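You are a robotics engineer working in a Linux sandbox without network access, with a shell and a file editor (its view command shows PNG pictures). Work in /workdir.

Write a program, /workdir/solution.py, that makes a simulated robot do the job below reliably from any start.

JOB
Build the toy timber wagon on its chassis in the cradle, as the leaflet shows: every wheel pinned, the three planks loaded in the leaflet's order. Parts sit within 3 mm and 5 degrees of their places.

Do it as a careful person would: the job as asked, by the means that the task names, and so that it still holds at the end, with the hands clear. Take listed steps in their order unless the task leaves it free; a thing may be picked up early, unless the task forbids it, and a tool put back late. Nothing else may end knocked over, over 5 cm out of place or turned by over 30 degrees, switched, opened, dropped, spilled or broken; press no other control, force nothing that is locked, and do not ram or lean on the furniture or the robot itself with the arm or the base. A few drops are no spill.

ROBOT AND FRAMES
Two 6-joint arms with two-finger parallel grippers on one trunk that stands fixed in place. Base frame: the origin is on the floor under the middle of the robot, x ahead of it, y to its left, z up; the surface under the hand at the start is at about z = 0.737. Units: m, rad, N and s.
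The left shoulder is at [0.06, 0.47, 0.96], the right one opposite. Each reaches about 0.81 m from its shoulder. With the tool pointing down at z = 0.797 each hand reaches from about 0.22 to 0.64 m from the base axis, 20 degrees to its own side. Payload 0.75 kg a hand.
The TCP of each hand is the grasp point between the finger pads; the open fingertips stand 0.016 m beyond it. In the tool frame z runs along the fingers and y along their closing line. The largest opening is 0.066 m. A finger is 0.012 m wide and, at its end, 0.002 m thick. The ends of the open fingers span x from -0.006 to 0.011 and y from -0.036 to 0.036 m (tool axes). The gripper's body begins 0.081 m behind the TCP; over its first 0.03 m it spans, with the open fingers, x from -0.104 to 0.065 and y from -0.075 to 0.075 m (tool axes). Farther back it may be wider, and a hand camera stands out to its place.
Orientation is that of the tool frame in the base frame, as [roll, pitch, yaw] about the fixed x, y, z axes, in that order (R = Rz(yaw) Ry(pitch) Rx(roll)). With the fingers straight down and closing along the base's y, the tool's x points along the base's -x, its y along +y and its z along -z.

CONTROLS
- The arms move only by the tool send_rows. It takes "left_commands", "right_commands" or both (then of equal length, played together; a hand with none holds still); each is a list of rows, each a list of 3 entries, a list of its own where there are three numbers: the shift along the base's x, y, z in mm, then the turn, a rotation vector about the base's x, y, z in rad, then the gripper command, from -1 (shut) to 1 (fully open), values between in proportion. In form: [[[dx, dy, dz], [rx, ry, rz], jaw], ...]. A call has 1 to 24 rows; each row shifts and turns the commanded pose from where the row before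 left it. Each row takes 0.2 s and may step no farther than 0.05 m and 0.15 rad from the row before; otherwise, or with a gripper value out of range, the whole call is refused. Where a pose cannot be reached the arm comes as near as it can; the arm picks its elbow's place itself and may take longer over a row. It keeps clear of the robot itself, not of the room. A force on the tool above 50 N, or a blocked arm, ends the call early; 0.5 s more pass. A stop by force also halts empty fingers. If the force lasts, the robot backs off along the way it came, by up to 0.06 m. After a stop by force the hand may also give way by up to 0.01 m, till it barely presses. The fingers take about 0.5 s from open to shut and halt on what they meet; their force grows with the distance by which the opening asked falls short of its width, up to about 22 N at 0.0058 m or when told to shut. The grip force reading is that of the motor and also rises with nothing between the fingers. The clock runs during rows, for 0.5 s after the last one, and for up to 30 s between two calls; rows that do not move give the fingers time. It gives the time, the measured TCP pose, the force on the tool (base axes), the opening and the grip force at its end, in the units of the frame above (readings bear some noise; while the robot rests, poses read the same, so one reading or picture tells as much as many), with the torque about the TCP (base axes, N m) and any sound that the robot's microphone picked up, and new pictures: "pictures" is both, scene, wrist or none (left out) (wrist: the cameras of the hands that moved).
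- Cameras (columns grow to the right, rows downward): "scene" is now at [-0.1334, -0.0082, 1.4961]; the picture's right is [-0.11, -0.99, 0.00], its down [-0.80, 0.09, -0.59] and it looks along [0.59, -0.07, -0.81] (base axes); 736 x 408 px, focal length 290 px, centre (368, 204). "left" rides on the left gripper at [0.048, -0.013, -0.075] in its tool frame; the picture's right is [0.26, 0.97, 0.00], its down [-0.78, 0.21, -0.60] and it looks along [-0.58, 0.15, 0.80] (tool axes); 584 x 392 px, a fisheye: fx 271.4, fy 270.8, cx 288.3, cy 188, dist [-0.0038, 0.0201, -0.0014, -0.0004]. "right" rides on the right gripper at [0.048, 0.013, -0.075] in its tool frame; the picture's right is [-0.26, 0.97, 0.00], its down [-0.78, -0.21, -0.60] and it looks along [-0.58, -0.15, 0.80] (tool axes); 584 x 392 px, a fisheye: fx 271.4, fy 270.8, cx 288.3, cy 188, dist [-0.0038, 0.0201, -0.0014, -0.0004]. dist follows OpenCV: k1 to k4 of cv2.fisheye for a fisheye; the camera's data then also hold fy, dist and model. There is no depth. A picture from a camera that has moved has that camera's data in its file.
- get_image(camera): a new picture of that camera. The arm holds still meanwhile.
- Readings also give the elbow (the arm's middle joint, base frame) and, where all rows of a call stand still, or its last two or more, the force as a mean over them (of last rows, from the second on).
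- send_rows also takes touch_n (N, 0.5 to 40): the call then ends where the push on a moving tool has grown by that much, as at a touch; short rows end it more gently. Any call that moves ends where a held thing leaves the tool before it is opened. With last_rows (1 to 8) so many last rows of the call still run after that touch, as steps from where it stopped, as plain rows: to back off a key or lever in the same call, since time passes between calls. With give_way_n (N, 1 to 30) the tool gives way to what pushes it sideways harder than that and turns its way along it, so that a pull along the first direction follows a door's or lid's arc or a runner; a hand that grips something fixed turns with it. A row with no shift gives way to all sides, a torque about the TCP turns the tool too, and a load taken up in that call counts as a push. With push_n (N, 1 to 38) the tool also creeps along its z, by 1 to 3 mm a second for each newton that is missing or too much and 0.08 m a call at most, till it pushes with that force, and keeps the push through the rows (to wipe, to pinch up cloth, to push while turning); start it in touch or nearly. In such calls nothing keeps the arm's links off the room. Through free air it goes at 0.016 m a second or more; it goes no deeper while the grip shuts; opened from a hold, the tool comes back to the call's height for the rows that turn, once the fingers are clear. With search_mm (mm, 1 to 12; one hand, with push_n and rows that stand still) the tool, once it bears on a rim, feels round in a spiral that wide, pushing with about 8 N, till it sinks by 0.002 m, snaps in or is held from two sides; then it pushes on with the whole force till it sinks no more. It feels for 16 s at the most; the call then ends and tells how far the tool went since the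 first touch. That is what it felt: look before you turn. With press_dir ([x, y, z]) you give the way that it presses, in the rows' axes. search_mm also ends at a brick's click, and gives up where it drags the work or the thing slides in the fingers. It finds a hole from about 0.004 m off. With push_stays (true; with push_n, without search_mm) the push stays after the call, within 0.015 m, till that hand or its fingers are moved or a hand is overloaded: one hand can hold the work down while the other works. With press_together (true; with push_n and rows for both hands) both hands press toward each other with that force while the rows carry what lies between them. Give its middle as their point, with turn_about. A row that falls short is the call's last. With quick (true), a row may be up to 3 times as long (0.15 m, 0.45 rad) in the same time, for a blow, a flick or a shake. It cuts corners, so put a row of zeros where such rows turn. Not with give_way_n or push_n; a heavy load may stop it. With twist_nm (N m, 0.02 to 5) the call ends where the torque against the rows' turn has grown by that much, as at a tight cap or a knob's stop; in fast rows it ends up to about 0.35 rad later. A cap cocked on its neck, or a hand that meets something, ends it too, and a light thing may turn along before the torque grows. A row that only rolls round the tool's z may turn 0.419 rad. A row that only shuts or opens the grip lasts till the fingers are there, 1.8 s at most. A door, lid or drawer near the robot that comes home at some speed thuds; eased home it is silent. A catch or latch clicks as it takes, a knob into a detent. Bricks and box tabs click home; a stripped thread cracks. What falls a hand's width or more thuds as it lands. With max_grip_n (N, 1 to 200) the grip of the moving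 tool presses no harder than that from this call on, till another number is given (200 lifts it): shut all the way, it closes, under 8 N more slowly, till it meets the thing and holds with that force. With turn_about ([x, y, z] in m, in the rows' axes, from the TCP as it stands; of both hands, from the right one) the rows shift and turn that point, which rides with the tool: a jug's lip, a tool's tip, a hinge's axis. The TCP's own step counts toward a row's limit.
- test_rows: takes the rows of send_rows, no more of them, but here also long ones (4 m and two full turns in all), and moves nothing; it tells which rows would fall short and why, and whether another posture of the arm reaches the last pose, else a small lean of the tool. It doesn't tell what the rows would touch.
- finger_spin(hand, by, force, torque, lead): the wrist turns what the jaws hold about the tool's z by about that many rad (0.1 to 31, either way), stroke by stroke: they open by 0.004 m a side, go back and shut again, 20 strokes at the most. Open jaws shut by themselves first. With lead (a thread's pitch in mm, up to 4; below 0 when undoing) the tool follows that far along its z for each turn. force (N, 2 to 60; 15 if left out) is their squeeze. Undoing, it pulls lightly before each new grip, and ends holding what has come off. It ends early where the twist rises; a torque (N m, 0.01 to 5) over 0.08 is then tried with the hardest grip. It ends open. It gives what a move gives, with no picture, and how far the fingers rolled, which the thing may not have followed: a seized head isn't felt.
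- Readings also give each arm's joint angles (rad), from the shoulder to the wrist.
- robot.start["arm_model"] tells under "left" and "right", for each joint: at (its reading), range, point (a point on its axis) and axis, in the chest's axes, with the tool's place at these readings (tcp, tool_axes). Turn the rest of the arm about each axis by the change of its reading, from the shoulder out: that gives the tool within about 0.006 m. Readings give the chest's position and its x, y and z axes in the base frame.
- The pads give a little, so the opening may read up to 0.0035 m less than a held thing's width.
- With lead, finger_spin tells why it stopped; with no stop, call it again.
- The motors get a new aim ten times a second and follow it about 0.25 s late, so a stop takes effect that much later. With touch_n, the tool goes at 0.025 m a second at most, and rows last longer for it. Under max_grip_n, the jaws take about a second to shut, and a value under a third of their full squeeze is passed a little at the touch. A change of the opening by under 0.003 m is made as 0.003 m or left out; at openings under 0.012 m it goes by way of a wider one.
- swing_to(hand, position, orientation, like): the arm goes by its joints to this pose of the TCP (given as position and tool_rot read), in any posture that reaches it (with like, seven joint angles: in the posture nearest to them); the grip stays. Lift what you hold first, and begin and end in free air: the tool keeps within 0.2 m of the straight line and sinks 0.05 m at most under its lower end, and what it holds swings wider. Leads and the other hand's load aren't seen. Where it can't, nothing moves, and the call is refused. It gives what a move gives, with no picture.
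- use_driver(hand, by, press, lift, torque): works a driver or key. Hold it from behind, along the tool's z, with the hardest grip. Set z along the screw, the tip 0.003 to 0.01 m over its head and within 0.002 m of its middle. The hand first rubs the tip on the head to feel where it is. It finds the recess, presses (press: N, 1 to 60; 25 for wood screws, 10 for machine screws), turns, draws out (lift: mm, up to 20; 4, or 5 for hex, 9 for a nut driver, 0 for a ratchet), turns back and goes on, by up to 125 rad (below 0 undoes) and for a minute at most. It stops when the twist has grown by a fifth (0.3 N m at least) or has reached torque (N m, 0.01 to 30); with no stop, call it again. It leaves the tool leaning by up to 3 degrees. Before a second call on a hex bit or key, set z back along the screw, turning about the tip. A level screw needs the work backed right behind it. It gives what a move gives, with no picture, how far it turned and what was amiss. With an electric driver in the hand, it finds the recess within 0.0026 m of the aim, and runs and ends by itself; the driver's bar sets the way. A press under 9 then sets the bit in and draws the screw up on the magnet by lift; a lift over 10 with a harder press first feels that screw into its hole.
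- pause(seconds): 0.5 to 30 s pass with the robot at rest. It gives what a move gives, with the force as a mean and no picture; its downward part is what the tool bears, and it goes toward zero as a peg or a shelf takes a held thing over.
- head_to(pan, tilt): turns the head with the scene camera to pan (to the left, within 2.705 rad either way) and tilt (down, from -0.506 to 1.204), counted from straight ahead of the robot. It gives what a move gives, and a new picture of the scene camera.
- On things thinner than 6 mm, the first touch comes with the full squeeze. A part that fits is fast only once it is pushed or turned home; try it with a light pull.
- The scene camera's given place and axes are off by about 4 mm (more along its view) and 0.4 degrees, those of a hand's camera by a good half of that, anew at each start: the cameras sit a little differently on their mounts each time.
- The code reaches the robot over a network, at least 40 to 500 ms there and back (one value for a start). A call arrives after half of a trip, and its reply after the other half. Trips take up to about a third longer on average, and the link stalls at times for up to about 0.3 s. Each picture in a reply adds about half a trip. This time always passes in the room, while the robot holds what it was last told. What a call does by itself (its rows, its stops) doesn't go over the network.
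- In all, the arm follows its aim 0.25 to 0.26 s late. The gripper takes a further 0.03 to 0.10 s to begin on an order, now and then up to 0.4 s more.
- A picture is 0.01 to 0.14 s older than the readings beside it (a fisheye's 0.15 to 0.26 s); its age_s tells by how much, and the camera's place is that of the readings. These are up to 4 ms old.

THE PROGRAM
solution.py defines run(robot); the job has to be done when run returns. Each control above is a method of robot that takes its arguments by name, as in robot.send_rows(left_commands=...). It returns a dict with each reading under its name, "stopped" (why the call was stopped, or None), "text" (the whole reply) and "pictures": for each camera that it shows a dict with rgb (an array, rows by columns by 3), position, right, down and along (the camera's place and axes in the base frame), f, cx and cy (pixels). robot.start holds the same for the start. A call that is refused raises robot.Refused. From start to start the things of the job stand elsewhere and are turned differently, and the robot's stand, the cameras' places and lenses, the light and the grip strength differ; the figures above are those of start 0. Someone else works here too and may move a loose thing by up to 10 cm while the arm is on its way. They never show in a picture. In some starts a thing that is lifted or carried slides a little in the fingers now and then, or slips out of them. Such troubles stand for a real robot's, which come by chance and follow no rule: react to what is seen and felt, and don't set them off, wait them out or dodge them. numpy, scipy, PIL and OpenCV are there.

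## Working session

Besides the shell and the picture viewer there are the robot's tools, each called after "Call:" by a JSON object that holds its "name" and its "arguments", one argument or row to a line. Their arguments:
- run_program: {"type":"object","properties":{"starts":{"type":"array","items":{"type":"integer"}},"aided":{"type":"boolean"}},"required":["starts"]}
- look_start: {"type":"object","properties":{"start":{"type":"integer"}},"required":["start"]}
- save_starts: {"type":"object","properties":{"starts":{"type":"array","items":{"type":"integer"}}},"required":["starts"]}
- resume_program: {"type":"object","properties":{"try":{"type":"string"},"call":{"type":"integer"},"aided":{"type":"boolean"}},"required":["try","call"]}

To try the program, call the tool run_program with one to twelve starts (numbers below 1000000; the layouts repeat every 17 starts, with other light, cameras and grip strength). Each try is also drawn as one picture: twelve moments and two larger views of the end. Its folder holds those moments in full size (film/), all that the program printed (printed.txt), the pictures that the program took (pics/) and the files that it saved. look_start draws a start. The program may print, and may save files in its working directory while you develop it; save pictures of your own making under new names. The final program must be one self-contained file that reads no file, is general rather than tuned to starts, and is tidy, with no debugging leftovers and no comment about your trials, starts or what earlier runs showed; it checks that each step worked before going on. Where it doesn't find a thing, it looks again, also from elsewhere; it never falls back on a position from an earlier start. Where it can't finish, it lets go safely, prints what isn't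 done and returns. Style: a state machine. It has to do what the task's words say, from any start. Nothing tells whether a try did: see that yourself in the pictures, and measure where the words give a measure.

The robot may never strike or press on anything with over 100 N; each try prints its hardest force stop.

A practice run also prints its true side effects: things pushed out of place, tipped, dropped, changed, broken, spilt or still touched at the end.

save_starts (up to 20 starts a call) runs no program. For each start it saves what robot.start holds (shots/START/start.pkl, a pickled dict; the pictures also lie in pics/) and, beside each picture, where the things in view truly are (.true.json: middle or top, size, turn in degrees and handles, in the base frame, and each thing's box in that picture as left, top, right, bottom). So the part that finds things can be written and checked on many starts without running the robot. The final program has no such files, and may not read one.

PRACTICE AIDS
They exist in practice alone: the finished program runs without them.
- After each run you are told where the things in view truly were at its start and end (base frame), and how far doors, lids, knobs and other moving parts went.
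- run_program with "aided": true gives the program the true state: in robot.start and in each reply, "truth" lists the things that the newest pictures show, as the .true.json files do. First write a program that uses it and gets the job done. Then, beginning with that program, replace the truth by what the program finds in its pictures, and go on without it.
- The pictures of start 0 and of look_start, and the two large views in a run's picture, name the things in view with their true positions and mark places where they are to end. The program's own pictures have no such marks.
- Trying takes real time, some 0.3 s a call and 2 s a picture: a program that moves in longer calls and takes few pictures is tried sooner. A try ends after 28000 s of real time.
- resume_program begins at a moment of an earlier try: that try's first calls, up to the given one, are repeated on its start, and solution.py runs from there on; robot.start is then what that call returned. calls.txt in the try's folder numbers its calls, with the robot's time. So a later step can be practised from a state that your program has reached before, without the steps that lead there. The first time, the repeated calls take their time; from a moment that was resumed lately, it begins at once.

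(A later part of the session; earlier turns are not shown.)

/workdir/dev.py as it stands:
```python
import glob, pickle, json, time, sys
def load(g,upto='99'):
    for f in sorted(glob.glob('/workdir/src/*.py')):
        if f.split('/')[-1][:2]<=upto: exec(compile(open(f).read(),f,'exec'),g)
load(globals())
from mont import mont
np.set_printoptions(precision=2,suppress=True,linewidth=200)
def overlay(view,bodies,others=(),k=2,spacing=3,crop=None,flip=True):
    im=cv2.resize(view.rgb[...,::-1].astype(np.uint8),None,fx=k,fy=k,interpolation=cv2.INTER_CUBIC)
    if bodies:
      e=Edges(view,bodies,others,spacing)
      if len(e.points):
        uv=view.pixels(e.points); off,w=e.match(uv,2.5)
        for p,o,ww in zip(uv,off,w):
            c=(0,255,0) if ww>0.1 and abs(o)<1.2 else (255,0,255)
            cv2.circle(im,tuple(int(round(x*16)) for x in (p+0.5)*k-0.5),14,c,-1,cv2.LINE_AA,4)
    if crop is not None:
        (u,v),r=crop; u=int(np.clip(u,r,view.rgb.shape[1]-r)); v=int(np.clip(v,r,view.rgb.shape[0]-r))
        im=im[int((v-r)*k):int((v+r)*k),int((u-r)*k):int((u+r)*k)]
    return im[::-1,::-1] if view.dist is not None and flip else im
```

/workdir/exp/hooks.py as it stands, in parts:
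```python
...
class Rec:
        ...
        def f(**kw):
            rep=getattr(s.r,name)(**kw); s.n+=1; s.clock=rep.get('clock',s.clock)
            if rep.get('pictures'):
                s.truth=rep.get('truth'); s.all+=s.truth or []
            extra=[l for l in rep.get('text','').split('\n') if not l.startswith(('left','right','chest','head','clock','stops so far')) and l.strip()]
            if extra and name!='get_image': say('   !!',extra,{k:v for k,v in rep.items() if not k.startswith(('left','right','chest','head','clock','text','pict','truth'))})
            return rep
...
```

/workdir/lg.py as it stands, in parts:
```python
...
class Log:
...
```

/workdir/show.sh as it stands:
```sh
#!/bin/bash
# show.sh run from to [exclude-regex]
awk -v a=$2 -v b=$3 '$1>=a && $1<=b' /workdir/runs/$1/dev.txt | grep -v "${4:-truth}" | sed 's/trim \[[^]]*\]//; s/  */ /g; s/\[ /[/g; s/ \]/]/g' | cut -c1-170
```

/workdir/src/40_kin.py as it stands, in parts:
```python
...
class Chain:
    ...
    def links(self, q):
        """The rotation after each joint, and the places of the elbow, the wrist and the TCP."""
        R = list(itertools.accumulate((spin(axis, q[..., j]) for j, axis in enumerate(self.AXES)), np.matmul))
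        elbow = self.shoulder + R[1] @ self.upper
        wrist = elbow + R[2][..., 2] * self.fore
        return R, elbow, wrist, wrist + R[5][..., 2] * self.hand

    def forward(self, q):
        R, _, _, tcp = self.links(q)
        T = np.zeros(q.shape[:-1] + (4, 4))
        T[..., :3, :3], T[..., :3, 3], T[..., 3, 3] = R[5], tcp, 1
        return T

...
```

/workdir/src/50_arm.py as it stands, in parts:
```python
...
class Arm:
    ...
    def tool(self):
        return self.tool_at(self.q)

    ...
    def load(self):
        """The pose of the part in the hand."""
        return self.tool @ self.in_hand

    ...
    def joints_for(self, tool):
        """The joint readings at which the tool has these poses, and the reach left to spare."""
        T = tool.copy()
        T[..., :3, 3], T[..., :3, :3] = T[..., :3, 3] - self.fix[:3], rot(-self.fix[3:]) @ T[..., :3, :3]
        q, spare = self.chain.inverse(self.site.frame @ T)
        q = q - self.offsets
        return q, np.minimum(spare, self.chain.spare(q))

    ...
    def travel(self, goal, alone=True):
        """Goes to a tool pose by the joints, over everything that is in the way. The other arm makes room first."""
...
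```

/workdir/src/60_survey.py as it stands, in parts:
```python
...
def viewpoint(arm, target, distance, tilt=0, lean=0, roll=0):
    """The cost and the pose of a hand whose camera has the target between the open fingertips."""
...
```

Call:
{"name": "run_program", "arguments": {
  "starts": [18,22,25,30,31,3,21,7,26,10,28,16],
  "aided": true
}}

```text
start 18: the program ran to its end; ended at 2204 s after 951 calls; force stops 0; side effects: none; picture: runs/015_start18/film.png
truly, at the start (base frame, m): small wheel middle [0.485, 0.211, 0.789], turned -11.0 degrees; linchpin middle [0.44, -0.496, 0.755], turned 99.0 degrees; small wheel middle [0.41, -0.177, 0.789], turned -11.0 degrees; linchpin middle [0.466, -0.221, 0.766], turned 67.0 degrees; large wheel middle [0.58, 0.193, 0.797], turned -11.0 degrees; linchpin middle [0.405, -0.341, 0.766], turned 74.0 degrees; large wheel middle [0.505, -0.195, 0.797], turned -11.0 degrees; linchpin middle [0.351, -0.319, 0.766], turned 27.0 degrees; wagon bolster middle [0.415, 0.063, 0.77], turned -120.0 degrees; wagon bolster middle [0.593, -0.159, 0.77], turned 63.0 degrees; wagon stake middle [0.371, -0.302, 0.8], turned -101.0 degrees; wagon stake middle [0.414, -0.31, 0.8], turned -101.0 degrees; wagon stake middle [0.456, -0.318, 0.8], turned -101.0 degrees; wagon stake middle [0.499, -0.326, 0.8], turned -101.0 degrees; dark toy plank middle [0.548, 0.282, 0.774], turned -101.0 degrees; pale toy plank middle [0.562, 0.356, 0.774], turned -101.0 degrees
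truly, at the end (base frame, m): small wheel middle [0.414, 0.071, 0.791], turned 169.0 degrees; small wheel middle [0.394, -0.036, 0.791], turned -11.0 degrees; linchpin middle [0.519, -0.08, 0.804], turned -144.0 degrees; large wheel middle [0.542, 0.047, 0.798], turned -11.0 degrees; large wheel middle [0.522, -0.06, 0.798], turned -11.0 degrees; linchpin middle [0.39, -0.056, 0.796], turned 159.0 degrees; wagon bolster middle [0.532, -0.007, 0.834], turned -101.0 degrees; wagon bolster middle [0.404, 0.017, 0.834], turned 79.0 degrees; wagon stake middle [0.269, -0.29, 0.8], turned -101.0 degrees; wagon stake middle [0.396, -0.087, 0.766], turned 172.0 degrees; wagon stake middle [0.713, 0.007, 0.754], turned 82.0 degrees; wagon stake middle [0.537, 0.021, 0.86], turned 67.0 degrees; dark toy plank middle [0.445, 0.295, 0.774], turned -101.0 degrees; pale toy plank middle [0.46, 0.368, 0.774], turned -101.0 degrees; reddish toy plank middle [0.591, 0.247, 0.774], turned -11.0 degrees; ash egg cup middle [0.637, 0.846, 0.771], turned -101.0 degrees
Setback: the rear left stake does not go in
Setback: the rear left stake is stuck on its way
Setback: the stake is not where it was
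Setback: the rear left stake does not go in
Setback: the rear left stake is stuck on its way
Setback: the stake is not where it was
Setback: the rear left stake is not home
Setback: the rear right stake does not go in
Setback: the rear right stake is not home
seated 11 calls 951 clock 2204 cpu 239

start 22: the program did not end by itself; ended at 164 s after 55 calls; force stops 0; side effects: none; picture: runs/015_start22/film.png
truly, at the start (base frame, m): small wheel middle [0.429, 0.262, 0.786], turned 0.0 degrees; linchpin middle [0.424, -0.308, 0.763], turned -48.0 degrees; small wheel middle [0.428, -0.134, 0.786], turned 0.0 degrees; linchpin middle [0.372, -0.317, 0.763], turned 124.0 degrees; large wheel middle [0.526, 0.262, 0.794], turned 0.0 degrees; linchpin middle [0.336, 0.013, 0.764], turned -132.0 degrees; large wheel middle [0.525, -0.134, 0.794], turned 0.0 degrees; linchpin middle [0.594, -0.113, 0.763], turned -160.0 degrees; wagon bolster middle [0.5, 0.206, 0.767], turned 161.0 degrees; wagon bolster middle [0.362, -0.236, 0.767], turned 56.0 degrees; wagon stake middle [0.413, -0.264, 0.797], turned -90.0 degrees; wagon stake middle [0.457, -0.264, 0.797], turned -90.0 degrees; wagon stake middle [0.5, -0.264, 0.797], turned -90.0 degrees; wagon stake middle [0.544, -0.264, 0.797], turned -90.0 degrees; dark toy plank middle [0.478, 0.344, 0.771], turned -90.0 degrees; pale toy plank middle [0.478, 0.419, 0.771], turned -90.0 degrees
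truly, at the end (base frame, m): small wheel middle [0.429, 0.262, 0.786], turned 0.0 degrees; linchpin middle [0.424, -0.308, 0.763], turned -48.0 degrees; small wheel middle [0.428, -0.134, 0.786], turned 0.0 degrees; linchpin middle [0.372, -0.317, 0.763], turned 124.0 degrees; large wheel middle [0.526, 0.262, 0.794], turned 0.0 degrees; linchpin middle [0.336, 0.013, 0.764], turned -132.0 degrees; large wheel middle [0.525, -0.134, 0.794], turned 0.0 degrees; linchpin middle [0.594, -0.113, 0.763], turned -160.0 degrees; wagon bolster middle [0.5, 0.206, 0.767], turned 161.0 degrees; wagon bolster middle [0.362, -0.236, 0.767], turned 56.0 degrees; wagon stake middle [0.413, -0.264, 0.797], turned -90.0 degrees; wagon stake middle [0.457, -0.264, 0.797], turned -90.0 degrees; wagon stake middle [0.5, -0.264, 0.797], turned -90.0 degrees; wagon stake middle [0.544, -0.264, 0.797], turned -90.0 degrees; dark toy plank middle [0.478, 0.344, 0.771], turned -90.0 degrees; pale toy plank middle [0.478, 0.419, 0.771], turned -90.0 degrees

start 25: the program ran to its end; ended at 1427 s after 622 calls; force stops 0; side effects: none; picture: runs/015_start25/film.png
truly, at the start (base frame, m): small wheel middle [0.494, 0.145, 0.78], turned -10.0 degrees; linchpin middle [0.342, -0.331, 0.758], turned 85.0 degrees; small wheel middle [0.428, -0.23, 0.78], turned -10.0 degrees; linchpin middle [0.463, -0.203, 0.758], turned 98.0 degrees; large wheel middle [0.586, 0.128, 0.788], turned -10.0 degrees; linchpin middle [0.379, -0.314, 0.758], turned -91.0 degrees; large wheel middle [0.519, -0.247, 0.788], turned -10.0 degrees; linchpin middle [0.371, -0.061, 0.759], turned 150.0 degrees; wagon bolster middle [0.362, -0.245, 0.762], turned 76.0 degrees;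 wagon bolster middle [0.495, -0.168, 0.762], turned 2.0 degrees; wagon stake middle [0.392, -0.352, 0.791], turned -100.0 degrees; wagon stake middle [0.433, -0.359, 0.791], turned -100.0 degrees; wagon stake middle [0.474, -0.366, 0.791], turned -100.0 degrees; wagon stake middle [0.516, -0.373, 0.791], turned -100.0 degrees; dark toy plank middle [0.554, 0.214, 0.766], turned -100.0 degrees; pale toy plank middle [0.566, 0.286, 0.766], turned -100.0 degrees
truly, at the end (base frame, m): small wheel middle [0.529, -0.002, 0.781], turned -10.0 degrees; small wheel middle [0.511, -0.108, 0.781], turned -10.0 degrees; linchpin middle [0.633, -0.148, 0.794], turned 150.0 degrees; large wheel middle [0.654, -0.025, 0.789], turned -10.0 degrees; large wheel middle [0.636, -0.128, 0.789], turned -10.0 degrees; linchpin middle [0.507, -0.127, 0.787], turned -37.0 degrees; wagon bolster middle [0.52, -0.055, 0.823], turned -100.0 degrees; wagon bolster middle [0.644, -0.077, 0.823], turned -99.0 degrees; wagon stake middle [0.516, -0.081, 0.848], turned -26.0 degrees; wagon stake middle [0.524, -0.029, 0.848], turned -21.0 degrees; wagon stake middle [0.64, -0.103, 0.848], turned -20.0 degrees; wagon stake middle [0.648, -0.051, 0.848], turned -156.0 degrees; dark toy plank middle [0.583, -0.066, 0.837], turned 81.0 degrees; pale toy plank middle [0.583, -0.066, 0.849], turned 80.0 degrees; reddish toy plank middle [0.583, -0.066, 0.86], turned 80.0 degrees
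Setback: the linchpin does not show in the fingers
Setback: the linchpin does not show in the fingers
Setback: the linchpin does not show in the fingers
true 17 worst [('front right wheel', 1.9), ('reddish plank', 1.4)] tilt 4
The wagon is built.
seated 17 calls 622 clock 1427 cpu 145

start 30: the program ran to its end; ended at 2486 s after 886 calls; force stops 0; side effects: wagon wheel0 on the floor; wagon bolster0 on the floor; picture: runs/015_start30/film.png
truly, at the start (base frame, m): small wheel middle [0.399, 0.289, 0.787], turned -44.0 degrees; linchpin middle [0.553, -0.199, 0.763], turned -78.0 degrees; small wheel middle [0.436, -0.116, 0.787], turned -44.0 degrees; linchpin middle [0.346, 0.084, 0.763], turned 116.0 degrees; large wheel middle [0.498, 0.298, 0.795], turned -119.0 degrees; linchpin middle [0.41, -0.295, 0.763], turned -119.0 degrees; large wheel middle [0.535, -0.107, 0.795], turned -119.0 degrees; linchpin middle [0.565, -0.013, 0.763], turned 81.0 degrees; wagon bolster middle [0.333, 0.165, 0.768], turned 111.0 degrees; wagon bolster middle [0.369, -0.016, 0.768], turned 158.0 degrees; wagon stake middle [0.433, -0.251, 0.798], turned -85.0 degrees; wagon stake middle [0.478, -0.247, 0.798], turned -85.0 degrees; wagon stake middle [0.522, -0.243, 0.798], turned -85.0 degrees; wagon stake middle [0.567, -0.239, 0.798], turned -85.0 degrees; dark toy plank middle [0.441, 0.378, 0.772], turned -85.0 degrees; pale toy plank middle [0.434, 0.455, 0.772], turned -85.0 degrees
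truly, at the end (base frame, m): linchpin middle [0.586, -0.223, 0.763], turned -73.0 degrees; small wheel middle [0.38, -0.072, 0.787], turned -140.0 degrees; linchpin middle [0.397, 0.119, 0.8], turned 48.0 degrees; large wheel middle [0.41, 0.102, 0.795], turned -141.0 degrees; linchpin middle [0.393, -0.087, 0.792], turned -151.0 degrees; large wheel middle [0.483, 0.015, 0.795], turned -141.0 degrees; linchpin middle [0.536, 0.105, 0.763], turned -79.0 degrees; wagon bolster middle [0.181, 0.102, 0.056], turned 37.0 degrees; wagon bolster middle [0.41, -0.151, 0.768], turned -130.0 degrees; wagon stake middle [0.473, -0.29, 0.798], turned -79.0 degrees; wagon stake middle [0.517, -0.282, 0.798], turned -79.0 degrees; wagon stake middle [0.563, -0.275, 0.798], turned -80.0 degrees; wagon stake middle [0.604, -0.265, 0.798], turned -80.0 degrees; dark toy plank middle [0.421, 0.336, 0.772], turned -79.0 degrees; pale toy plank middle [0.407, 0.413, 0.772], turned -79.0 degrees; reddish toy plank middle [0.578, 0.346, 0.772], turned 11.0 degrees
Setback: no way was found to fit the front left linchpin
Setback: no way was found to fit the front left linchpin
Setback: no way was found to fit the front left linchpin
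Setback: no way was found to fit the front left linchpin
Setback: the front right wheel is not home
Setback: stopped in row 24 (left hand): the held thing left the tool; the commanded pose is now the measured one
seated 0 calls 886 clock 2486 cpu 422

start 31: the program ran to its end; ended at 1394 s after 597 calls; force stops 0; side effects: none; picture: runs/015_start31/film.png
truly, at the start (base frame, m): small wheel middle [0.394, 0.161, 0.774], turned -3.0 degrees; linchpin middle [0.471, -0.281, 0.75], turned -19.0 degrees; small wheel middle [0.371, -0.239, 0.774], turned -3.0 degrees; linchpin middle [0.544, -0.183, 0.75], turned 6.0 degrees; large wheel middle [0.492, 0.156, 0.782], turned -169.0 degrees; linchpin middle [0.478, -0.412, 0.75], turned -10.0 degrees; large wheel middle [0.469, -0.244, 0.782], turned -169.0 degrees; linchpin middle [0.516, -0.422, 0.75], turned 116.0 degrees; wagon bolster middle [0.435, -0.167, 0.755], turned -11.0 degrees; wagon bolster middle [0.322, -0.044, 0.755], turned -150.0 degrees; wagon stake middle [0.349, -0.369, 0.785], turned -93.0 degrees; wagon stake middle [0.393, -0.372, 0.785], turned -93.0 degrees; wagon stake middle [0.437, -0.374, 0.785], turned -93.0 degrees; wagon stake middle [0.481, -0.377, 0.785], turned -93.0 degrees; dark toy plank middle [0.448, 0.241, 0.759], turned -93.0 degrees; pale toy plank middle [0.452, 0.317, 0.759], turned -93.0 degrees
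truly, at the end (base frame, m): small wheel middle [0.447, 0.012, 0.775], turned -3.0 degrees; linchpin middle [0.449, 0.033, 0.781], turned 19.0 degrees; small wheel middle [0.442, -0.098, 0.775], turned -3.0 degrees; linchpin middle [0.574, -0.126, 0.789], turned -82.0 degrees; large wheel middle [0.58, 0.005, 0.783], turned -3.0 degrees; linchpin middle [0.44, -0.119, 0.781], turned 165.0 degrees; large wheel middle [0.574, -0.105, 0.783], turned -3.0 degrees; wagon bolster middle [0.577, -0.05, 0.819], turned 88.0 degrees; wagon bolster middle [0.445, -0.043, 0.819], turned -92.0 degrees; wagon stake middle [0.443, -0.072, 0.845], turned -149.0 degrees; wagon stake middle [0.446, -0.015, 0.845], turned -126.0 degrees; wagon stake middle [0.576, -0.079, 0.845], turned -126.0 degrees; wagon stake middle [0.578, -0.023, 0.845], turned -171.0 degrees; dark toy plank middle [0.523, -0.049, 0.834], turned 87.0 degrees; pale toy plank middle [0.512, -0.049, 0.846], turned 87.0 degrees; reddish toy plank middle [0.512, -0.049, 0.858], turned 87.0 degrees
Setback: the fingers did not close on the linchpin
true 16 worst [('dark plank', 12.3), ('pale plank', 2.7)] tilt 4
The wagon is built.
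seated 17 calls 597 clock 1394 cpu 145

start 3: the program ran to its end; ended at 1228 s after 546 calls; force stops 0; side effects: none; picture: runs/015_start3/film.png
truly, at the start (base frame, m): small wheel middle [0.451, 0.187, 0.788], turned 1.0 degrees; linchpin middle [0.501, -0.177, 0.764], turned 37.0 degrees; small wheel middle [0.459, -0.221, 0.788], turned 1.0 degrees; linchpin middle [0.595, -0.244, 0.764], turned 104.0 degrees; large wheel middle [0.551, 0.189, 0.796], turned -49.0 degrees; linchpin middle [0.657, -0.319, 0.764], turned -106.0 degrees; large wheel middle [0.559, -0.22, 0.796], turned -49.0 degrees; linchpin middle [0.616, -0.393, 0.764], turned -89.0 degrees; wagon bolster middle [0.37, 0.179, 0.768], turned 93.0 degrees; wagon bolster middle [0.384, -0.253, 0.768], turned 99.0 degrees; wagon stake middle [0.447, -0.356, 0.799], turned -89.0 degrees; wagon stake middle [0.492, -0.356, 0.799], turned -89.0 degrees; wagon stake middle [0.536, -0.355, 0.799], turned -89.0 degrees; wagon stake middle [0.581, -0.354, 0.799], turned -89.0 degrees; dark toy plank middle [0.5, 0.273, 0.772], turned -89.0 degrees; pale toy plank middle [0.498, 0.351, 0.772], turned -89.0 degrees
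truly, at the end (base frame, m): small wheel middle [0.511, 0.043, 0.789], turned 1.0 degrees; linchpin middle [0.648, -0.089, 0.803], turned 108.0 degrees; small wheel middle [0.512, -0.069, 0.789], turned 1.0 degrees; large wheel middle [0.647, 0.045, 0.797], turned 1.0 degrees; linchpin middle [0.513, -0.091, 0.795], turned -165.0 degrees; large wheel middle [0.648, -0.067, 0.797], turned 1.0 degrees; wagon bolster middle [0.647, -0.012, 0.834], turned -88.0 degrees; wagon bolster middle [0.511, -0.013, 0.834], turned -89.0 degrees; wagon stake middle [0.512, -0.043, 0.861], turned -10.0 degrees; wagon stake middle [0.511, 0.015, 0.861], turned -109.0 degrees; wagon stake middle [0.648, -0.041, 0.861], turned -144.0 degrees; wagon stake middle [0.646, 0.017, 0.861], turned 38.0 degrees; dark toy plank middle [0.581, -0.014, 0.85], turned 91.0 degrees; pale toy plank middle [0.579, -0.015, 0.862], turned 91.0 degrees; reddish toy plank middle [0.579, -0.014, 0.874], turned 91.0 degrees; ash egg cup middle [0.47, 0.833, 0.767], turned -89.0 degrees
true 17 worst [('pale plank', 3.9), ('dark plank', 3.1)] tilt 5
The wagon is built.
seated 17 calls 546 clock 1228 cpu 130

start 21: the program ran to its end; ended at 1327 s after 578 calls; force stops 1, the hardest at 79 N; side effects: none; picture: runs/015_start21/film.png
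truly, at the start (base frame, m): small wheel middle [0.406, 0.127, 0.773], turned -14.0 degrees; linchpin middle [0.26, -0.458, 0.749], turned -171.0 degrees; small wheel middle [0.31, -0.266, 0.773], turned -14.0 degrees; linchpin middle [0.435, -0.361, 0.749], turned 150.0 degrees; large wheel middle [0.502, 0.104, 0.781], turned -14.0 degrees; linchpin middle [0.478, -0.269, 0.749], turned -170.0 degrees; large wheel middle [0.406, -0.29, 0.781], turned -14.0 degrees; linchpin middle [0.261, -0.424, 0.749], turned -130.0 degrees; wagon bolster middle [0.334, -0.002, 0.753], turned -104.0 degrees; wagon bolster middle [0.293, -0.033, 0.753], turned 84.0 degrees; wagon stake middle [0.264, -0.392, 0.784], turned -104.0 degrees; wagon stake middle [0.307, -0.403, 0.784], turned -104.0 degrees; wagon stake middle [0.35, -0.414, 0.784], turned -104.0 degrees; wagon stake middle [0.393, -0.424, 0.784], turned -104.0 degrees; dark toy plank middle [0.474, 0.197, 0.757], turned -104.0 degrees; pale toy plank middle [0.493, 0.272, 0.757], turned -104.0 degrees
truly, at the end (base frame, m): small wheel middle [0.43, -0.031, 0.774], turned -13.0 degrees; small wheel middle [0.405, -0.139, 0.774], turned -13.0 degrees; linchpin middle [0.4, -0.16, 0.78], turned -49.0 degrees; large wheel middle [0.561, -0.062, 0.782], turned -13.0 degrees; linchpin middle [0.531, -0.191, 0.788], turned 158.0 degrees; large wheel middle [0.536, -0.17, 0.782], turned -13.0 degrees; wagon bolster middle [0.417, -0.085, 0.818], turned -105.0 degrees; wagon bolster middle [0.548, -0.116, 0.818], turned 76.0 degrees; wagon stake middle [0.41, -0.113, 0.845], turned 171.0 degrees; wagon stake middle [0.425, -0.058, 0.845], turned -165.0 degrees; wagon stake middle [0.541, -0.143, 0.845], turned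 -163.0 degrees; wagon stake middle [0.555, -0.088, 0.845], turned 169.0 degrees; dark toy plank middle [0.492, -0.101, 0.834], turned 77.0 degrees; pale toy plank middle [0.484, -0.099, 0.846], turned 77.0 degrees; reddish toy plank middle [0.481, -0.1, 0.858], turned 77.0 degrees
Setback: stopped in row 22 (right hand): the force on the tool passed its limit at 79 N (the readings are from after the stop); the commanded pose is now the measured one
true 16 worst [('dark plank', 9.6), ('pale plank', 1.7)] tilt 4
The wagon is built.
seated 17 calls 578 clock 1327 cpu 144

start 7: the program ran to its end; ended at 1649 s after 682 calls; force stops 0; side effects: none; picture: runs/015_start7/film.png
truly, at the start (base frame, m): small wheel middle [0.419, 0.284, 0.788], turned 5.0 degrees; small wheel middle [0.454, -0.114, 0.788], turned 5.0 degrees; linchpin middle [0.425, -0.265, 0.764], turned -92.0 degrees; large wheel middle [0.516, 0.292, 0.795], turned 5.0 degrees; linchpin middle [0.689, -0.112, 0.764], turned -34.0 degrees; large wheel middle [0.551, -0.105, 0.795], turned 5.0 degrees; linchpin middle [0.411, -0.321, 0.764], turned -55.0 degrees; wagon bolster middle [0.384, 0.21, 0.768], turned -99.0 degrees; wagon bolster middle [0.394, -0.115, 0.768], turned -90.0 degrees; wagon stake middle [0.451, -0.246, 0.798], turned -85.0 degrees; wagon stake middle [0.494, -0.242, 0.798], turned -85.0 degrees; wagon stake middle [0.538, -0.239, 0.798], turned -85.0 degrees; wagon stake middle [0.582, -0.235, 0.798], turned -85.0 degrees; dark toy plank middle [0.46, 0.371, 0.772], turned -85.0 degrees; pale toy plank middle [0.454, 0.446, 0.772], turned -85.0 degrees; reddish toy plank middle [0.614, 0.364, 0.772], turned 5.0 degrees
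truly, at the end (base frame, m): small wheel middle [0.491, 0.145, 0.789], turned -176.0 degrees; linchpin middle [0.501, 0.014, 0.795], turned 170.0 degrees; small wheel middle [0.5, 0.035, 0.789], turned 4.0 degrees; linchpin middle [0.49, 0.166, 0.795], turned 27.0 degrees; large wheel middle [0.623, 0.155, 0.797], turned 4.0 degrees; linchpin middle [0.634, 0.025, 0.802], turned -156.0 degrees; large wheel middle [0.632, 0.044, 0.797], turned 4.0 degrees; wagon bolster middle [0.627, 0.1, 0.832], turned 93.0 degrees; wagon bolster middle [0.496, 0.09, 0.832], turned 95.0 degrees; wagon stake middle [0.498, 0.062, 0.858], turned -119.0 degrees; wagon stake middle [0.493, 0.118, 0.858], turned -105.0 degrees; wagon stake middle [0.626, 0.128, 0.858], turned 113.0 degrees; wagon stake middle [0.629, 0.071, 0.858], turned -166.0 degrees; dark toy plank middle [0.561, 0.094, 0.847], turned 94.0 degrees; pale toy plank middle [0.562, 0.094, 0.859], turned 94.0 degrees; reddish toy plank middle [0.562, 0.092, 0.871], turned 94.0 degrees
Setback: the rear left stake does not go in
Setback: the rear left stake is stuck on its way
Setback: the rear left stake does not go in
true 16 worst [('rear right stake', 1.9), ('dark plank', 1.4)] tilt 4
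The wagon is built.
seated 17 calls 682 clock 1649 cpu 154

start 26: the program ran to its end; ended at 1435 s after 585 calls; force stops 0; side effects: none; picture: runs/015_start26/film.png
truly, at the start (base frame, m): small wheel middle [0.363, 0.237, 0.779], turned 15.0 degrees; linchpin middle [0.397, -0.029, 0.755], turned -168.0 degrees; small wheel middle [0.463, -0.146, 0.779], turned 15.0 degrees; large wheel middle [0.456, 0.261, 0.787], turned -120.0 degrees; linchpin middle [0.369, -0.106, 0.755], turned 12.0 degrees; large wheel middle [0.557, -0.121, 0.787], turned -120.0 degrees; wagon bolster middle [0.334, 0.152, 0.76], turned 134.0 degrees; wagon bolster middle [0.469, -0.078, 0.76], turned 169.0 degrees; wagon stake middle [0.482, -0.276, 0.79], turned -75.0 degrees; wagon stake middle [0.524, -0.265, 0.79], turned -75.0 degrees; dark toy plank middle [0.389, 0.328, 0.764], turned -75.0 degrees; pale toy plank middle [0.37, 0.401, 0.764], turned -75.0 degrees; reddish toy plank middle [0.54, 0.348, 0.764], turned 15.0 degrees; wagon chassis middle [0.52, 0.074, 0.797], turned -75.0 degrees; wagon jig board middle [0.492, 0.066, 0.774], turned -75.0 degrees; plywood panel middle [0.714, -0.785, 0.81], turned -73.0 degrees
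truly, at the end (base frame, m): small wheel middle [0.456, 0.114, 0.78], turned 15.0 degrees; small wheel middle [0.484, 0.007, 0.78], turned 15.0 degrees; large wheel middle [0.583, 0.146, 0.788], turned 15.0 degrees; large wheel middle [0.611, 0.041, 0.788], turned 15.0 degrees; linchpin middle [0.45, 0.133, 0.786], turned -103.0 degrees; wagon bolster middle [0.597, 0.093, 0.823], turned -76.0 degrees; wagon bolster middle [0.469, 0.06, 0.823], turned -76.0 degrees; wagon stake middle [0.463, 0.087, 0.849], turned 6.0 degrees; dark toy plank middle [0.531, 0.078, 0.838], turned 104.0 degrees; pale toy plank middle [0.533, 0.076, 0.85], turned 105.0 degrees; reddish toy plank middle [0.533, 0.076, 0.862], turned -76.0 degrees
Setback: the right arm cannot go straight there
Setback: the right arm cannot go straight there
true 17 worst [('dark plank', 2.1), ('pale plank', 1.8)] tilt 4
The wagon is built.
seated 17 calls 585 clock 1434 cpu 139

start 10: the program ran to its end; ended at 1280 s after 562 calls; force stops 0; side effects: none; picture: runs/015_start10/film.png
truly, at the start (base frame, m): small wheel middle [0.435, 0.127, 0.773], turned 3.0 degrees; linchpin middle [0.667, -0.195, 0.75], turned -136.0 degrees; small wheel middle [0.456, -0.269, 0.773], turned 3.0 degrees; linchpin middle [0.393, -0.363, 0.75], turned -99.0 degrees; large wheel middle [0.531, 0.132, 0.781], turned 3.0 degrees; linchpin middle [0.621, -0.268, 0.75], turned 6.0 degrees; large wheel middle [0.552, -0.264, 0.781], turned 3.0 degrees; linchpin middle [0.648, -0.455, 0.75], turned 65.0 degrees; wagon bolster middle [0.42, 0.051, 0.754], turned -7.0 degrees; wagon bolster middle [0.389, -0.227, 0.754], turned -80.0 degrees; wagon stake middle [0.448, -0.4, 0.784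], turned -87.0 degrees; wagon stake middle [0.492, -0.398, 0.784], turned -87.0 degrees; wagon stake middle [0.535, -0.396, 0.784], turned -87.0 degrees; wagon stake middle [0.579, -0.393, 0.784], turned -87.0 degrees; dark toy plank middle [0.478, 0.212, 0.758], turned -87.0 degrees; pale toy plank middle [0.474, 0.287, 0.758], turned -87.0 degrees
truly, at the end (base frame, m): small wheel middle [0.498, -0.009, 0.774], turned 3.0 degrees; linchpin middle [0.505, -0.139, 0.78], turned 173.0 degrees; small wheel middle [0.504, -0.118, 0.774], turned 3.0 degrees; large wheel middle [0.63, -0.002, 0.782], turned 3.0 degrees; large wheel middle [0.635, -0.112, 0.782], turned 3.0 degrees; wagon bolster middle [0.632, -0.056, 0.817], turned -88.0 degrees; wagon bolster middle [0.501, -0.063, 0.817], turned 92.0 degrees; wagon stake middle [0.502, -0.091, 0.843], turned -136.0 degrees; wagon stake middle [0.5, -0.036, 0.843], turned -111.0 degrees; wagon stake middle [0.633, -0.084, 0.843], turned 81.0 degrees; wagon stake middle [0.631, -0.029, 0.843], turned -157.0 degrees; dark toy plank middle [0.566, -0.06, 0.833], turned 93.0 degrees; pale toy plank middle [0.567, -0.059, 0.844], turned 93.0 degrees; reddish toy plank middle [0.566, -0.06, 0.856], turned 93.0 degrees; ash egg cup middle [0.428, 0.779, 0.753], turned -87.0 degrees
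true 16 worst [('pale plank', 1.8), ('rear right wheel', 1.5)] tilt 4
The wagon is built.
seated 17 calls 562 clock 1280 cpu 134

start 28: the program ran to its end; ended at 1478 s after 583 calls; force stops 0; side effects: none; picture: runs/015_start28/film.png
truly, at the start (base frame, m): small wheel middle [0.403, 0.15, 0.78], turned -171.0 degrees; linchpin middle [0.596, -0.335, 0.757], turned -175.0 degrees; small wheel middle [0.443, -0.245, 0.78], turned -171.0 degrees; linchpin middle [0.464, -0.447, 0.757], turned 78.0 degrees; large wheel middle [0.499, 0.16, 0.788], turned 6.0 degrees; linchpin middle [0.638, -0.268, 0.757], turned -135.0 degrees; large wheel middle [0.54, -0.235, 0.788], turned 6.0 degrees; linchpin middle [0.502, -0.422, 0.757], turned -69.0 degrees; wagon bolster middle [0.366, -0.255, 0.761], turned -93.0 degrees; wagon bolster middle [0.679, -0.217, 0.761], turned 112.0 degrees; wagon stake middle [0.442, -0.377, 0.791], turned -84.0 degrees; wagon stake middle [0.486, -0.373, 0.791], turned -84.0 degrees; wagon stake middle [0.529, -0.368, 0.791], turned -84.0 degrees; wagon stake middle [0.573, -0.364, 0.791], turned -84.0 degrees; dark toy plank middle [0.442, 0.237, 0.765], turned -84.0 degrees; pale toy plank middle [0.435, 0.312, 0.765], turned -84.0 degrees
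truly, at the end (base frame, m): small wheel middle [0.473, 0.017, 0.782], turned -174.0 degrees; linchpin middle [0.472, 0.038, 0.787], turned 117.0 degrees; small wheel middle [0.484, -0.093, 0.782], turned 6.0 degrees; large wheel middle [0.605, 0.03, 0.789], turned 6.0 degrees; linchpin middle [0.617, -0.1, 0.795], turned -101.0 degrees; large wheel middle [0.616, -0.078, 0.789], turned 6.0 degrees; linchpin middle [0.486, -0.113, 0.787], turned 141.0 degrees; wagon bolster middle [0.61, -0.024, 0.825], turned -84.0 degrees; wagon bolster middle [0.676, -0.214, 0.761], turned 113.0 degrees; wagon stake middle [0.439, -0.373, 0.791], turned -87.0 degrees; wagon stake middle [0.482, -0.369, 0.791], turned -82.0 degrees; wagon stake middle [0.525, -0.364, 0.791], turned -80.0 degrees; wagon stake middle [0.569, -0.36, 0.791], turned -83.0 degrees; dark toy plank middle [0.439, 0.24, 0.765], turned -84.0 degrees; pale toy plank middle [0.432, 0.316, 0.765], turned -84.0 degrees; reddish toy plank middle [0.593, 0.236, 0.765], turned 6.0 degrees
Setback: stopped in row 7 (left hand): the held thing left the tool; the commanded pose is now the measured one
Not done: front bolster, rear left stake, rear right stake, front left stake, front right stake, dark plank, pale plank, reddish plank
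seated 9 calls 583 clock 1478 cpu 176

start 16: the program did not end by itself; ended at 83 s after 33 calls; force stops 0; side effects: none; picture: runs/015_start16/film.png
truly, at the start (base frame, m): small wheel middle [0.3, 0.28, 0.775], turned 14.0 degrees; small wheel middle [0.395, -0.102, 0.775], turned 14.0 degrees; linchpin middle [0.602, -0.159, 0.752], turned -123.0 degrees; large wheel middle [0.394, 0.303, 0.783], turned 14.0 degrees; linchpin middle [0.576, -0.012, 0.752], turned 169.0 degrees; large wheel middle [0.488, -0.079, 0.783], turned 14.0 degrees; linchpin middle [0.445, -0.121, 0.752], turned 85.0 degrees; wagon bolster middle [0.281, 0.198, 0.756], turned -77.0 degrees; wagon bolster middle [0.611, -0.071, 0.756], turned -113.0 degrees; wagon stake middle [0.412, -0.232, 0.786], turned -76.0 degrees; wagon stake middle [0.454, -0.221, 0.786], turned -76.0 degrees; wagon stake middle [0.496, -0.211, 0.786], turned -76.0 degrees; wagon stake middle [0.538, -0.201, 0.786], turned -76.0 degrees; dark toy plank middle [0.327, 0.371, 0.76], turned -76.0 degrees; pale toy plank middle [0.309, 0.444, 0.76], turned -76.0 degrees; reddish toy plank middle [0.479, 0.389, 0.76], turned 14.0 degrees
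truly, at the end (base frame, m): small wheel middle [0.3, 0.28, 0.775], turned 14.0 degrees; linchpin middle [0.592, 0.026, 0.752], turned -115.0 degrees; small wheel middle [0.395, -0.102, 0.775], turned 14.0 degrees; linchpin middle [0.602, -0.159, 0.752], turned -123.0 degrees; large wheel middle [0.394, 0.303, 0.783], turned 14.0 degrees; linchpin middle [0.576, -0.012, 0.752], turned 169.0 degrees; large wheel middle [0.488, -0.079, 0.783], turned 14.0 degrees; linchpin middle [0.445, -0.121, 0.752], turned 85.0 degrees; wagon bolster middle [0.281, 0.198, 0.756], turned -77.0 degrees; wagon bolster middle [0.611, -0.071, 0.756], turned -113.0 degrees; wagon stake middle [0.412, -0.232, 0.786], turned -76.0 degrees; wagon stake middle [0.454, -0.221, 0.786], turned -76.0 degrees; wagon stake middle [0.496, -0.211, 0.786], turned -76.0 degrees; wagon stake middle [0.538, -0.201, 0.786], turned -76.0 degrees; dark toy plank middle [0.327, 0.371, 0.76], turned -76.0 degrees; pale toy plank middle [0.309, 0.444, 0.76], turned -76.0 degrees
```

```bash
cd /workdir; cp -r runs/015_* data/logs/; rm -rf runs/00* runs/01[0-3]*; for s in 22 16; do echo "--- $s"; cat runs/015_start$s/printed.txt | tail -5; tail -4 runs/015_start$s/dev.txt | sed 's/  */ /g' | cut -c1-200; tail -2 runs/015_start$s/calls.txt | cut -c1-200; done; grep -B8 -A3 "79 N" runs/015_start21/dev.txt | sed 's/trim \[[^]]*\]//; s/  */ /g' | cut -c1-170
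```

```text
--- 22
52 mv 30 miss [-0.5 0.7 -1.1] trim [-0. -0.4 0.7] F [-1.5 3.1 0.5]
53 look_at [-189.9 -51.1 16.1] 0.94/796
54 mv 9 miss [ 0.4 -0.4 -0.2] trim [-0.1 -0.2 0.7] F [ 1.6 -1.9 -0.1]
55 look_at [-189.9 -51.1 16.1] 0.93/604
54 164.0 s send_rows
55 164.2 s get_image
--- 16
33 stand stake 0.96/143 [ 0. 0. -0.1] [ 0. -0. 0.]
33 stand stake 0.95/136 [ 0. 0. -0.1] [0. 0. 0.]
33 stand stake 0.92/112 [ 0. -0.1 -0. ] [-0.2 0.1 0. ]
33 stand stake 0.93/75 [ 0.1 -0. 0.1] [-0.3 -0. 0. ]
32 82.5 s send_rows
33 82.6 s get_image
36 ident linchpin 12 0.85 [ 47.7 -255.4 5.7] tilt 90 true-seen [-1.7 -1.7 -1.1] tilt 90
36 ident linchpin 12 0.51 [-104.9 -392.2 5.4] tilt 89 true-seen [-2.4 13.9 -0.9] tilt 90
38 mv 27 miss [0.3 0.4 1.7] F [1.4 0.6 0.2]
39 mv 14 miss [0.5 0.1 0.3] F [ 0.3 -0.1 0.3]
40 look_at [-105.1 -391.5 5.1] 0.84/251
41 mv 20 miss [0.3 0.5 0.1] F [ 1.6 0.9 -0.8]
42 look_at [-105.1 -391.5 5.1] 0.88/252
42 ident linchpin 2 0.92 [-105.3 -391.5 5.5] tilt 89 true-seen [-2.2 -1.7 -0.9] tilt 90
44 !! ['stopped in row 22 (right hand): the force on the tool passed its limit at 79 N (the readings are from after the stop); the commanded pose is now the measured one'
44 ## SETBACK stopped in row 22 (right hand): the force on the tool passed its limit at 79 N (the readings are from after the stop); the commanded pose is now the measure
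44 == recover clock 135 cpu 32 board [0. 0. 0.]
44 == choose clock 135 cpu 32 board [0. 0. 0.]
44 == search clock 135 cpu 32 board [0. 0. 0.]
```

```bash
cd /workdir && dmesg 2>/dev/null | tail -5; cat /sys/fs/cgroup/memory.events 2>/dev/null; free -m; ./show.sh 015_start21 42 47; sed -n 42,46p runs/015_start21/calls.txt | cut -c1-200; grep "ident linchpin 12" runs/015_start21/dev.txt | cut -c1-80
```

```text
               total        used        free      shared  buff/cache   available
Mem:            3984         398         620          13        3228        3586
Swap:              0           0           0
42 look_at [-105.1 -391.5 5.1] 0.88/252
42 ident linchpin 2 0.92 [-105.3 -391.5 5.5] tilt 89 true-seen [-2.2 -1.7 -0.9] tilt 90
44 !! ['stopped in row 22 (right hand): the force on the tool passed its limit at 79 N (the readings are from after the stop); the commanded pose is now the measured one'
44 ## SETBACK stopped in row 22 (right hand): the force on the tool passed its limit at 79 N (the readings are from after the stop); the commanded pose is now the measure
44 == recover clock 135 cpu 32 board [0. 0. 0.]
44 == choose clock 135 cpu 32 board [0. 0. 0.]
44 == search clock 135 cpu 32 board [0. 0. 0.]
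46 mv 31 miss [-6.4 -7.1 -3.] F [-1.6 -2.7 0.2]
42 125.8 s get_image
43 130.4 s send_rows
44 135.3 s send_rows
45 139.3 s send_rows
46 143.2 s send_rows
36    ident linchpin 12 0.89 [  61.3 -156.     5.4] tilt 89 true-seen [-2.3 -1.8
36    ident linchpin 12 0.89 [-105.1 -391.5    5.1] tilt 89 true-seen [-2.4 -1.7
36    ident linchpin 12 0.45 [-159.8  -11.2    5.2] tilt 90 true-seen [ 222.7 -1
36    ident linchpin 12 0.85 [-117.2 -363.1    5.4] tilt 90 true-seen [-2.6 -1.7
36    ident linchpin 12 0.85 [  47.7 -255.4    5.7] tilt 90 true-seen [-1.7 -1.7
36    ident linchpin 12 0.51 [-104.9 -392.2    5.4] tilt 89 true-seen [-2.4 13.9
```

```bash
cd /workdir && cat > rs.py <<'E'
# offline restore of a Builder from a checkpoint
from lg import *
import io
class Up(pickle.Unpickler):
    def persistent_load(s,i): return None if i=='REC' else globals()[i]
def restore(run,n):
    d='data/logs/'+run; f=[f for f in sorted(glob.glob(d+'/ck*.pkl')) if int(f[-8:-4])<=n][-1]
    return Up(open(f,'rb')).load()[0]
E
cat > t32.py <<'E'
from rs import *
b=restore('015_start21',44); arm=b.arms[0]; site=b.site
print('q at stop',arm.q,'tool base',arm.chain.forward(arm.q)[:3,3],'work',arm.tool[:3,3],arm.tool[:3,2]); print([x for x in arm.chain.links(arm.q)[1:]])
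g=Log('data/logs/015_start21'); print('from',g.by[42]['q'],g.by[42]['tool'][:3,3])
c,goal=viewpoint(arm,np.array([61.3,-156,5.4]),130+28,lean=-14); print(c,arm.joints_for(goal)[0],goal[:3,3],goal[:3,2])
print(arm.chain.low,arm.chain.high)
arm.q=g.by[42]['q']; P=[]; arm.follow=lambda path,*a:P.append(np.array(path)); arm.anchored=True; arm.travel(goal,alone=False)
for q in P[0]:
    T=arm.chain.forward(q); print(q,T[:3,3],T[:3,2])
E
python3 t32.py
```

```text
q at stop [ 0.25  0.34  2.34  1.12  0.28 -1.09] tool base [ 387.88 -336.1   768.97] work [  -2.43 -254.21   26.33] [ 0.18  0.37 -0.91]
[array([ 212.67, -431.5 , 1222.04]), array([ 339.74, -399.54,  952.16]), array([ 387.88, -336.1 ,  768.97])]
from [ 0.55 -0.12  2.74 -0.5   0.61  0.89] [-138.7  -377.08   68.61]
0.0024212053998184935 [ 0.35  0.54  1.65  0.26  1.02 -0.24] [  50.63 -176.77   74.95] [-0.16  0.18 -0.97]
[-3.05 -1.82  0.03 -3.05 -1.83 -3.05] [3.05 1.22 3.11 3.05 2.2  3.05]
[ 0.55 -0.31  2.8  -0.5   0.61  0.89] [ 230.98 -428.39  834.84] [ 0.23 -0.18 -0.96]
[ 0.55 -0.53  2.86 -0.5   0.61  0.89] [ 230.61 -428.67  856.24] [ 0.35 -0.1  -0.93]
[ 0.55 -0.76  2.92 -0.5   0.61  0.89] [ 230.4  -428.88  877.53] [ 0.49 -0.02 -0.87]
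[ 0.55 -1.02  2.98 -0.5   0.61  0.89] [ 230.64 -428.88  899.15] [ 0.63  0.06 -0.78]
[ 0.55 -1.29  3.04 -0.5   0.61  0.89] [ 231.12 -428.84  920.57] [ 0.76  0.14 -0.64]
[ 0.55 -1.55  3.08 -0.5   0.61  0.89] [ 232.12 -428.69  942.33] [ 0.86  0.2  -0.47]
[ 0.55 -1.69  3.09 -0.5   0.61  0.89] [ 232.86 -428.72  964.58] [ 0.91  0.23 -0.35]
[ 0.55 -1.71  3.05 -0.5   0.61  0.89] [ 232.69 -428.84  987.25] [ 0.92  0.24 -0.3 ]
[ 0.55 -1.69  2.99 -0.5   0.61  0.89] [ 232.45 -428.94 1009.64] [ 0.93  0.25 -0.27]
[ 0.55 -1.66  2.93 -0.5   0.61  0.89] [ 232.3  -428.99 1032.04] [ 0.94  0.25 -0.24]
[ 0.55 -1.65  2.93 -0.49  0.61  0.88] [ 232.51 -428.51 1032.61] [ 0.94  0.25 -0.25]
[ 0.55 -1.6   2.9  -0.48  0.62  0.86] [ 234.6  -426.6  1034.06] [ 0.93  0.25 -0.28]
[ 0.54 -1.5   2.85 -0.46  0.63  0.83] [ 239.78 -422.77 1035.89] [ 0.91  0.24 -0.35]
[ 0.53 -1.37  2.79 -0.43  0.65  0.79] [ 247.79 -417.12 1037.83] [ 0.88  0.23 -0.42]
[ 0.53 -1.23  2.72 -0.4   0.67  0.74] [ 258.23 -409.88 1039.69] [ 0.84  0.21 -0.5 ]
[ 0.51 -1.1   2.64 -0.35  0.69  0.68] [ 270.7  -401.27 1041.35] [ 0.79  0.2  -0.58]
[ 0.5  -0.97  2.56 -0.31  0.71  0.61] [ 284.85 -391.54 1042.71] [ 0.74  0.18 -0.64]
[ 0.49 -0.84  2.48 -0.26  0.74  0.53] [ 300.32 -380.91 1043.71] [ 0.69  0.17 -0.7 ]
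[ 0.47 -0.72  2.39 -0.2   0.77  0.45] [ 316.76 -369.65 1044.32] [ 0.64  0.17 -0.75]
[ 0.46 -0.61  2.31 -0.15  0.8   0.37] [ 333.79 -358.04 1044.55] [ 0.59  0.17 -0.79]
[ 0.44 -0.51  2.22 -0.09  0.83  0.28] [ 351.04 -346.38 1044.46] [ 0.54  0.18 -0.82]
[ 0.43 -0.42  2.14 -0.04  0.86  0.2 ] [ 368.11 -334.98 1044.14] [ 0.5   0.2  -0.85]
[ 0.41 -0.33  2.06  0.02  0.89  0.12] [ 384.61 -324.13 1043.67] [ 0.46  0.22 -0.86]
[ 0.4  -0.25  1.98  0.07  0.91  0.05] [ 400.15 -314.08 1043.16] [ 0.42  0.24 -0.88]
[ 0.39 -0.19  1.91  0.11  0.94 -0.02] [ 414.39 -305.07 1042.67] [ 0.39  0.26 -0.88]
[ 0.38 -0.13  1.85  0.16  0.96 -0.09] [ 426.98 -297.26 1042.25] [ 0.36  0.28 -0.89]
[ 0.37 -0.08  1.8   0.19  0.98 -0.14] [ 437.65 -290.78 1041.93] [ 0.34  0.3  -0.89]
[ 0.36 -0.05  1.76  0.22  1.   -0.18] [ 446.17 -285.7  1041.71] [ 0.33  0.32 -0.89]
[ 0.35 -0.02  1.73  0.24  1.01 -0.21] [ 452.38 -282.06 1041.58] [ 0.32  0.33 -0.89]
[ 0.35 -0.    1.71  0.25  1.01 -0.23] [ 456.14 -279.87 1041.5 ] [ 0.31  0.34 -0.89]
[ 0.35  0.    1.71  0.26  1.02 -0.24] [ 457.41 -279.14 1041.48] [ 0.31  0.34 -0.89]
[ 0.35  0.04  1.72  0.26  1.02 -0.24] [ 457.67 -279.05 1018.96] [ 0.27  0.33 -0.91]
[ 0.35  0.09  1.73  0.26  1.02 -0.24] [ 457.92 -278.95  996.46] [ 0.22  0.31 -0.92]
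[ 0.35  0.14  1.73  0.26  1.02 -0.24] [ 458.08 -278.9   973.95] [ 0.18  0.29 -0.94]
[ 0.35  0.19  1.73  0.26  1.02 -0.24] [ 458.33 -278.81  951.47] [ 0.13  0.28 -0.95]
[ 0.35  0.24  1.73  0.26  1.02 -0.24] [ 458.58 -278.72  929.01] [ 0.09  0.26 -0.96]
[ 0.35  0.3   1.72  0.26  1.02 -0.24] [ 458.83 -278.63  906.56] [ 0.04  0.24 -0.97]
[ 0.35  0.36  1.71  0.26  1.02 -0.24] [ 458.99 -278.57  884.1 ] [-0.    0.23 -0.97]
[ 0.35  0.42  1.69  0.26  1.02 -0.24] [ 459.24 -278.48  861.68] [-0.04  0.21 -0.98]
[ 0.35  0.48  1.67  0.26  1.02 -0.24] [ 459.48 -278.4   839.28] [-0.08  0.2  -0.98]
[ 0.35  0.54  1.65  0.26  1.02 -0.24] [ 459.65 -278.34  816.86] [-0.12  0.19 -0.98]
```

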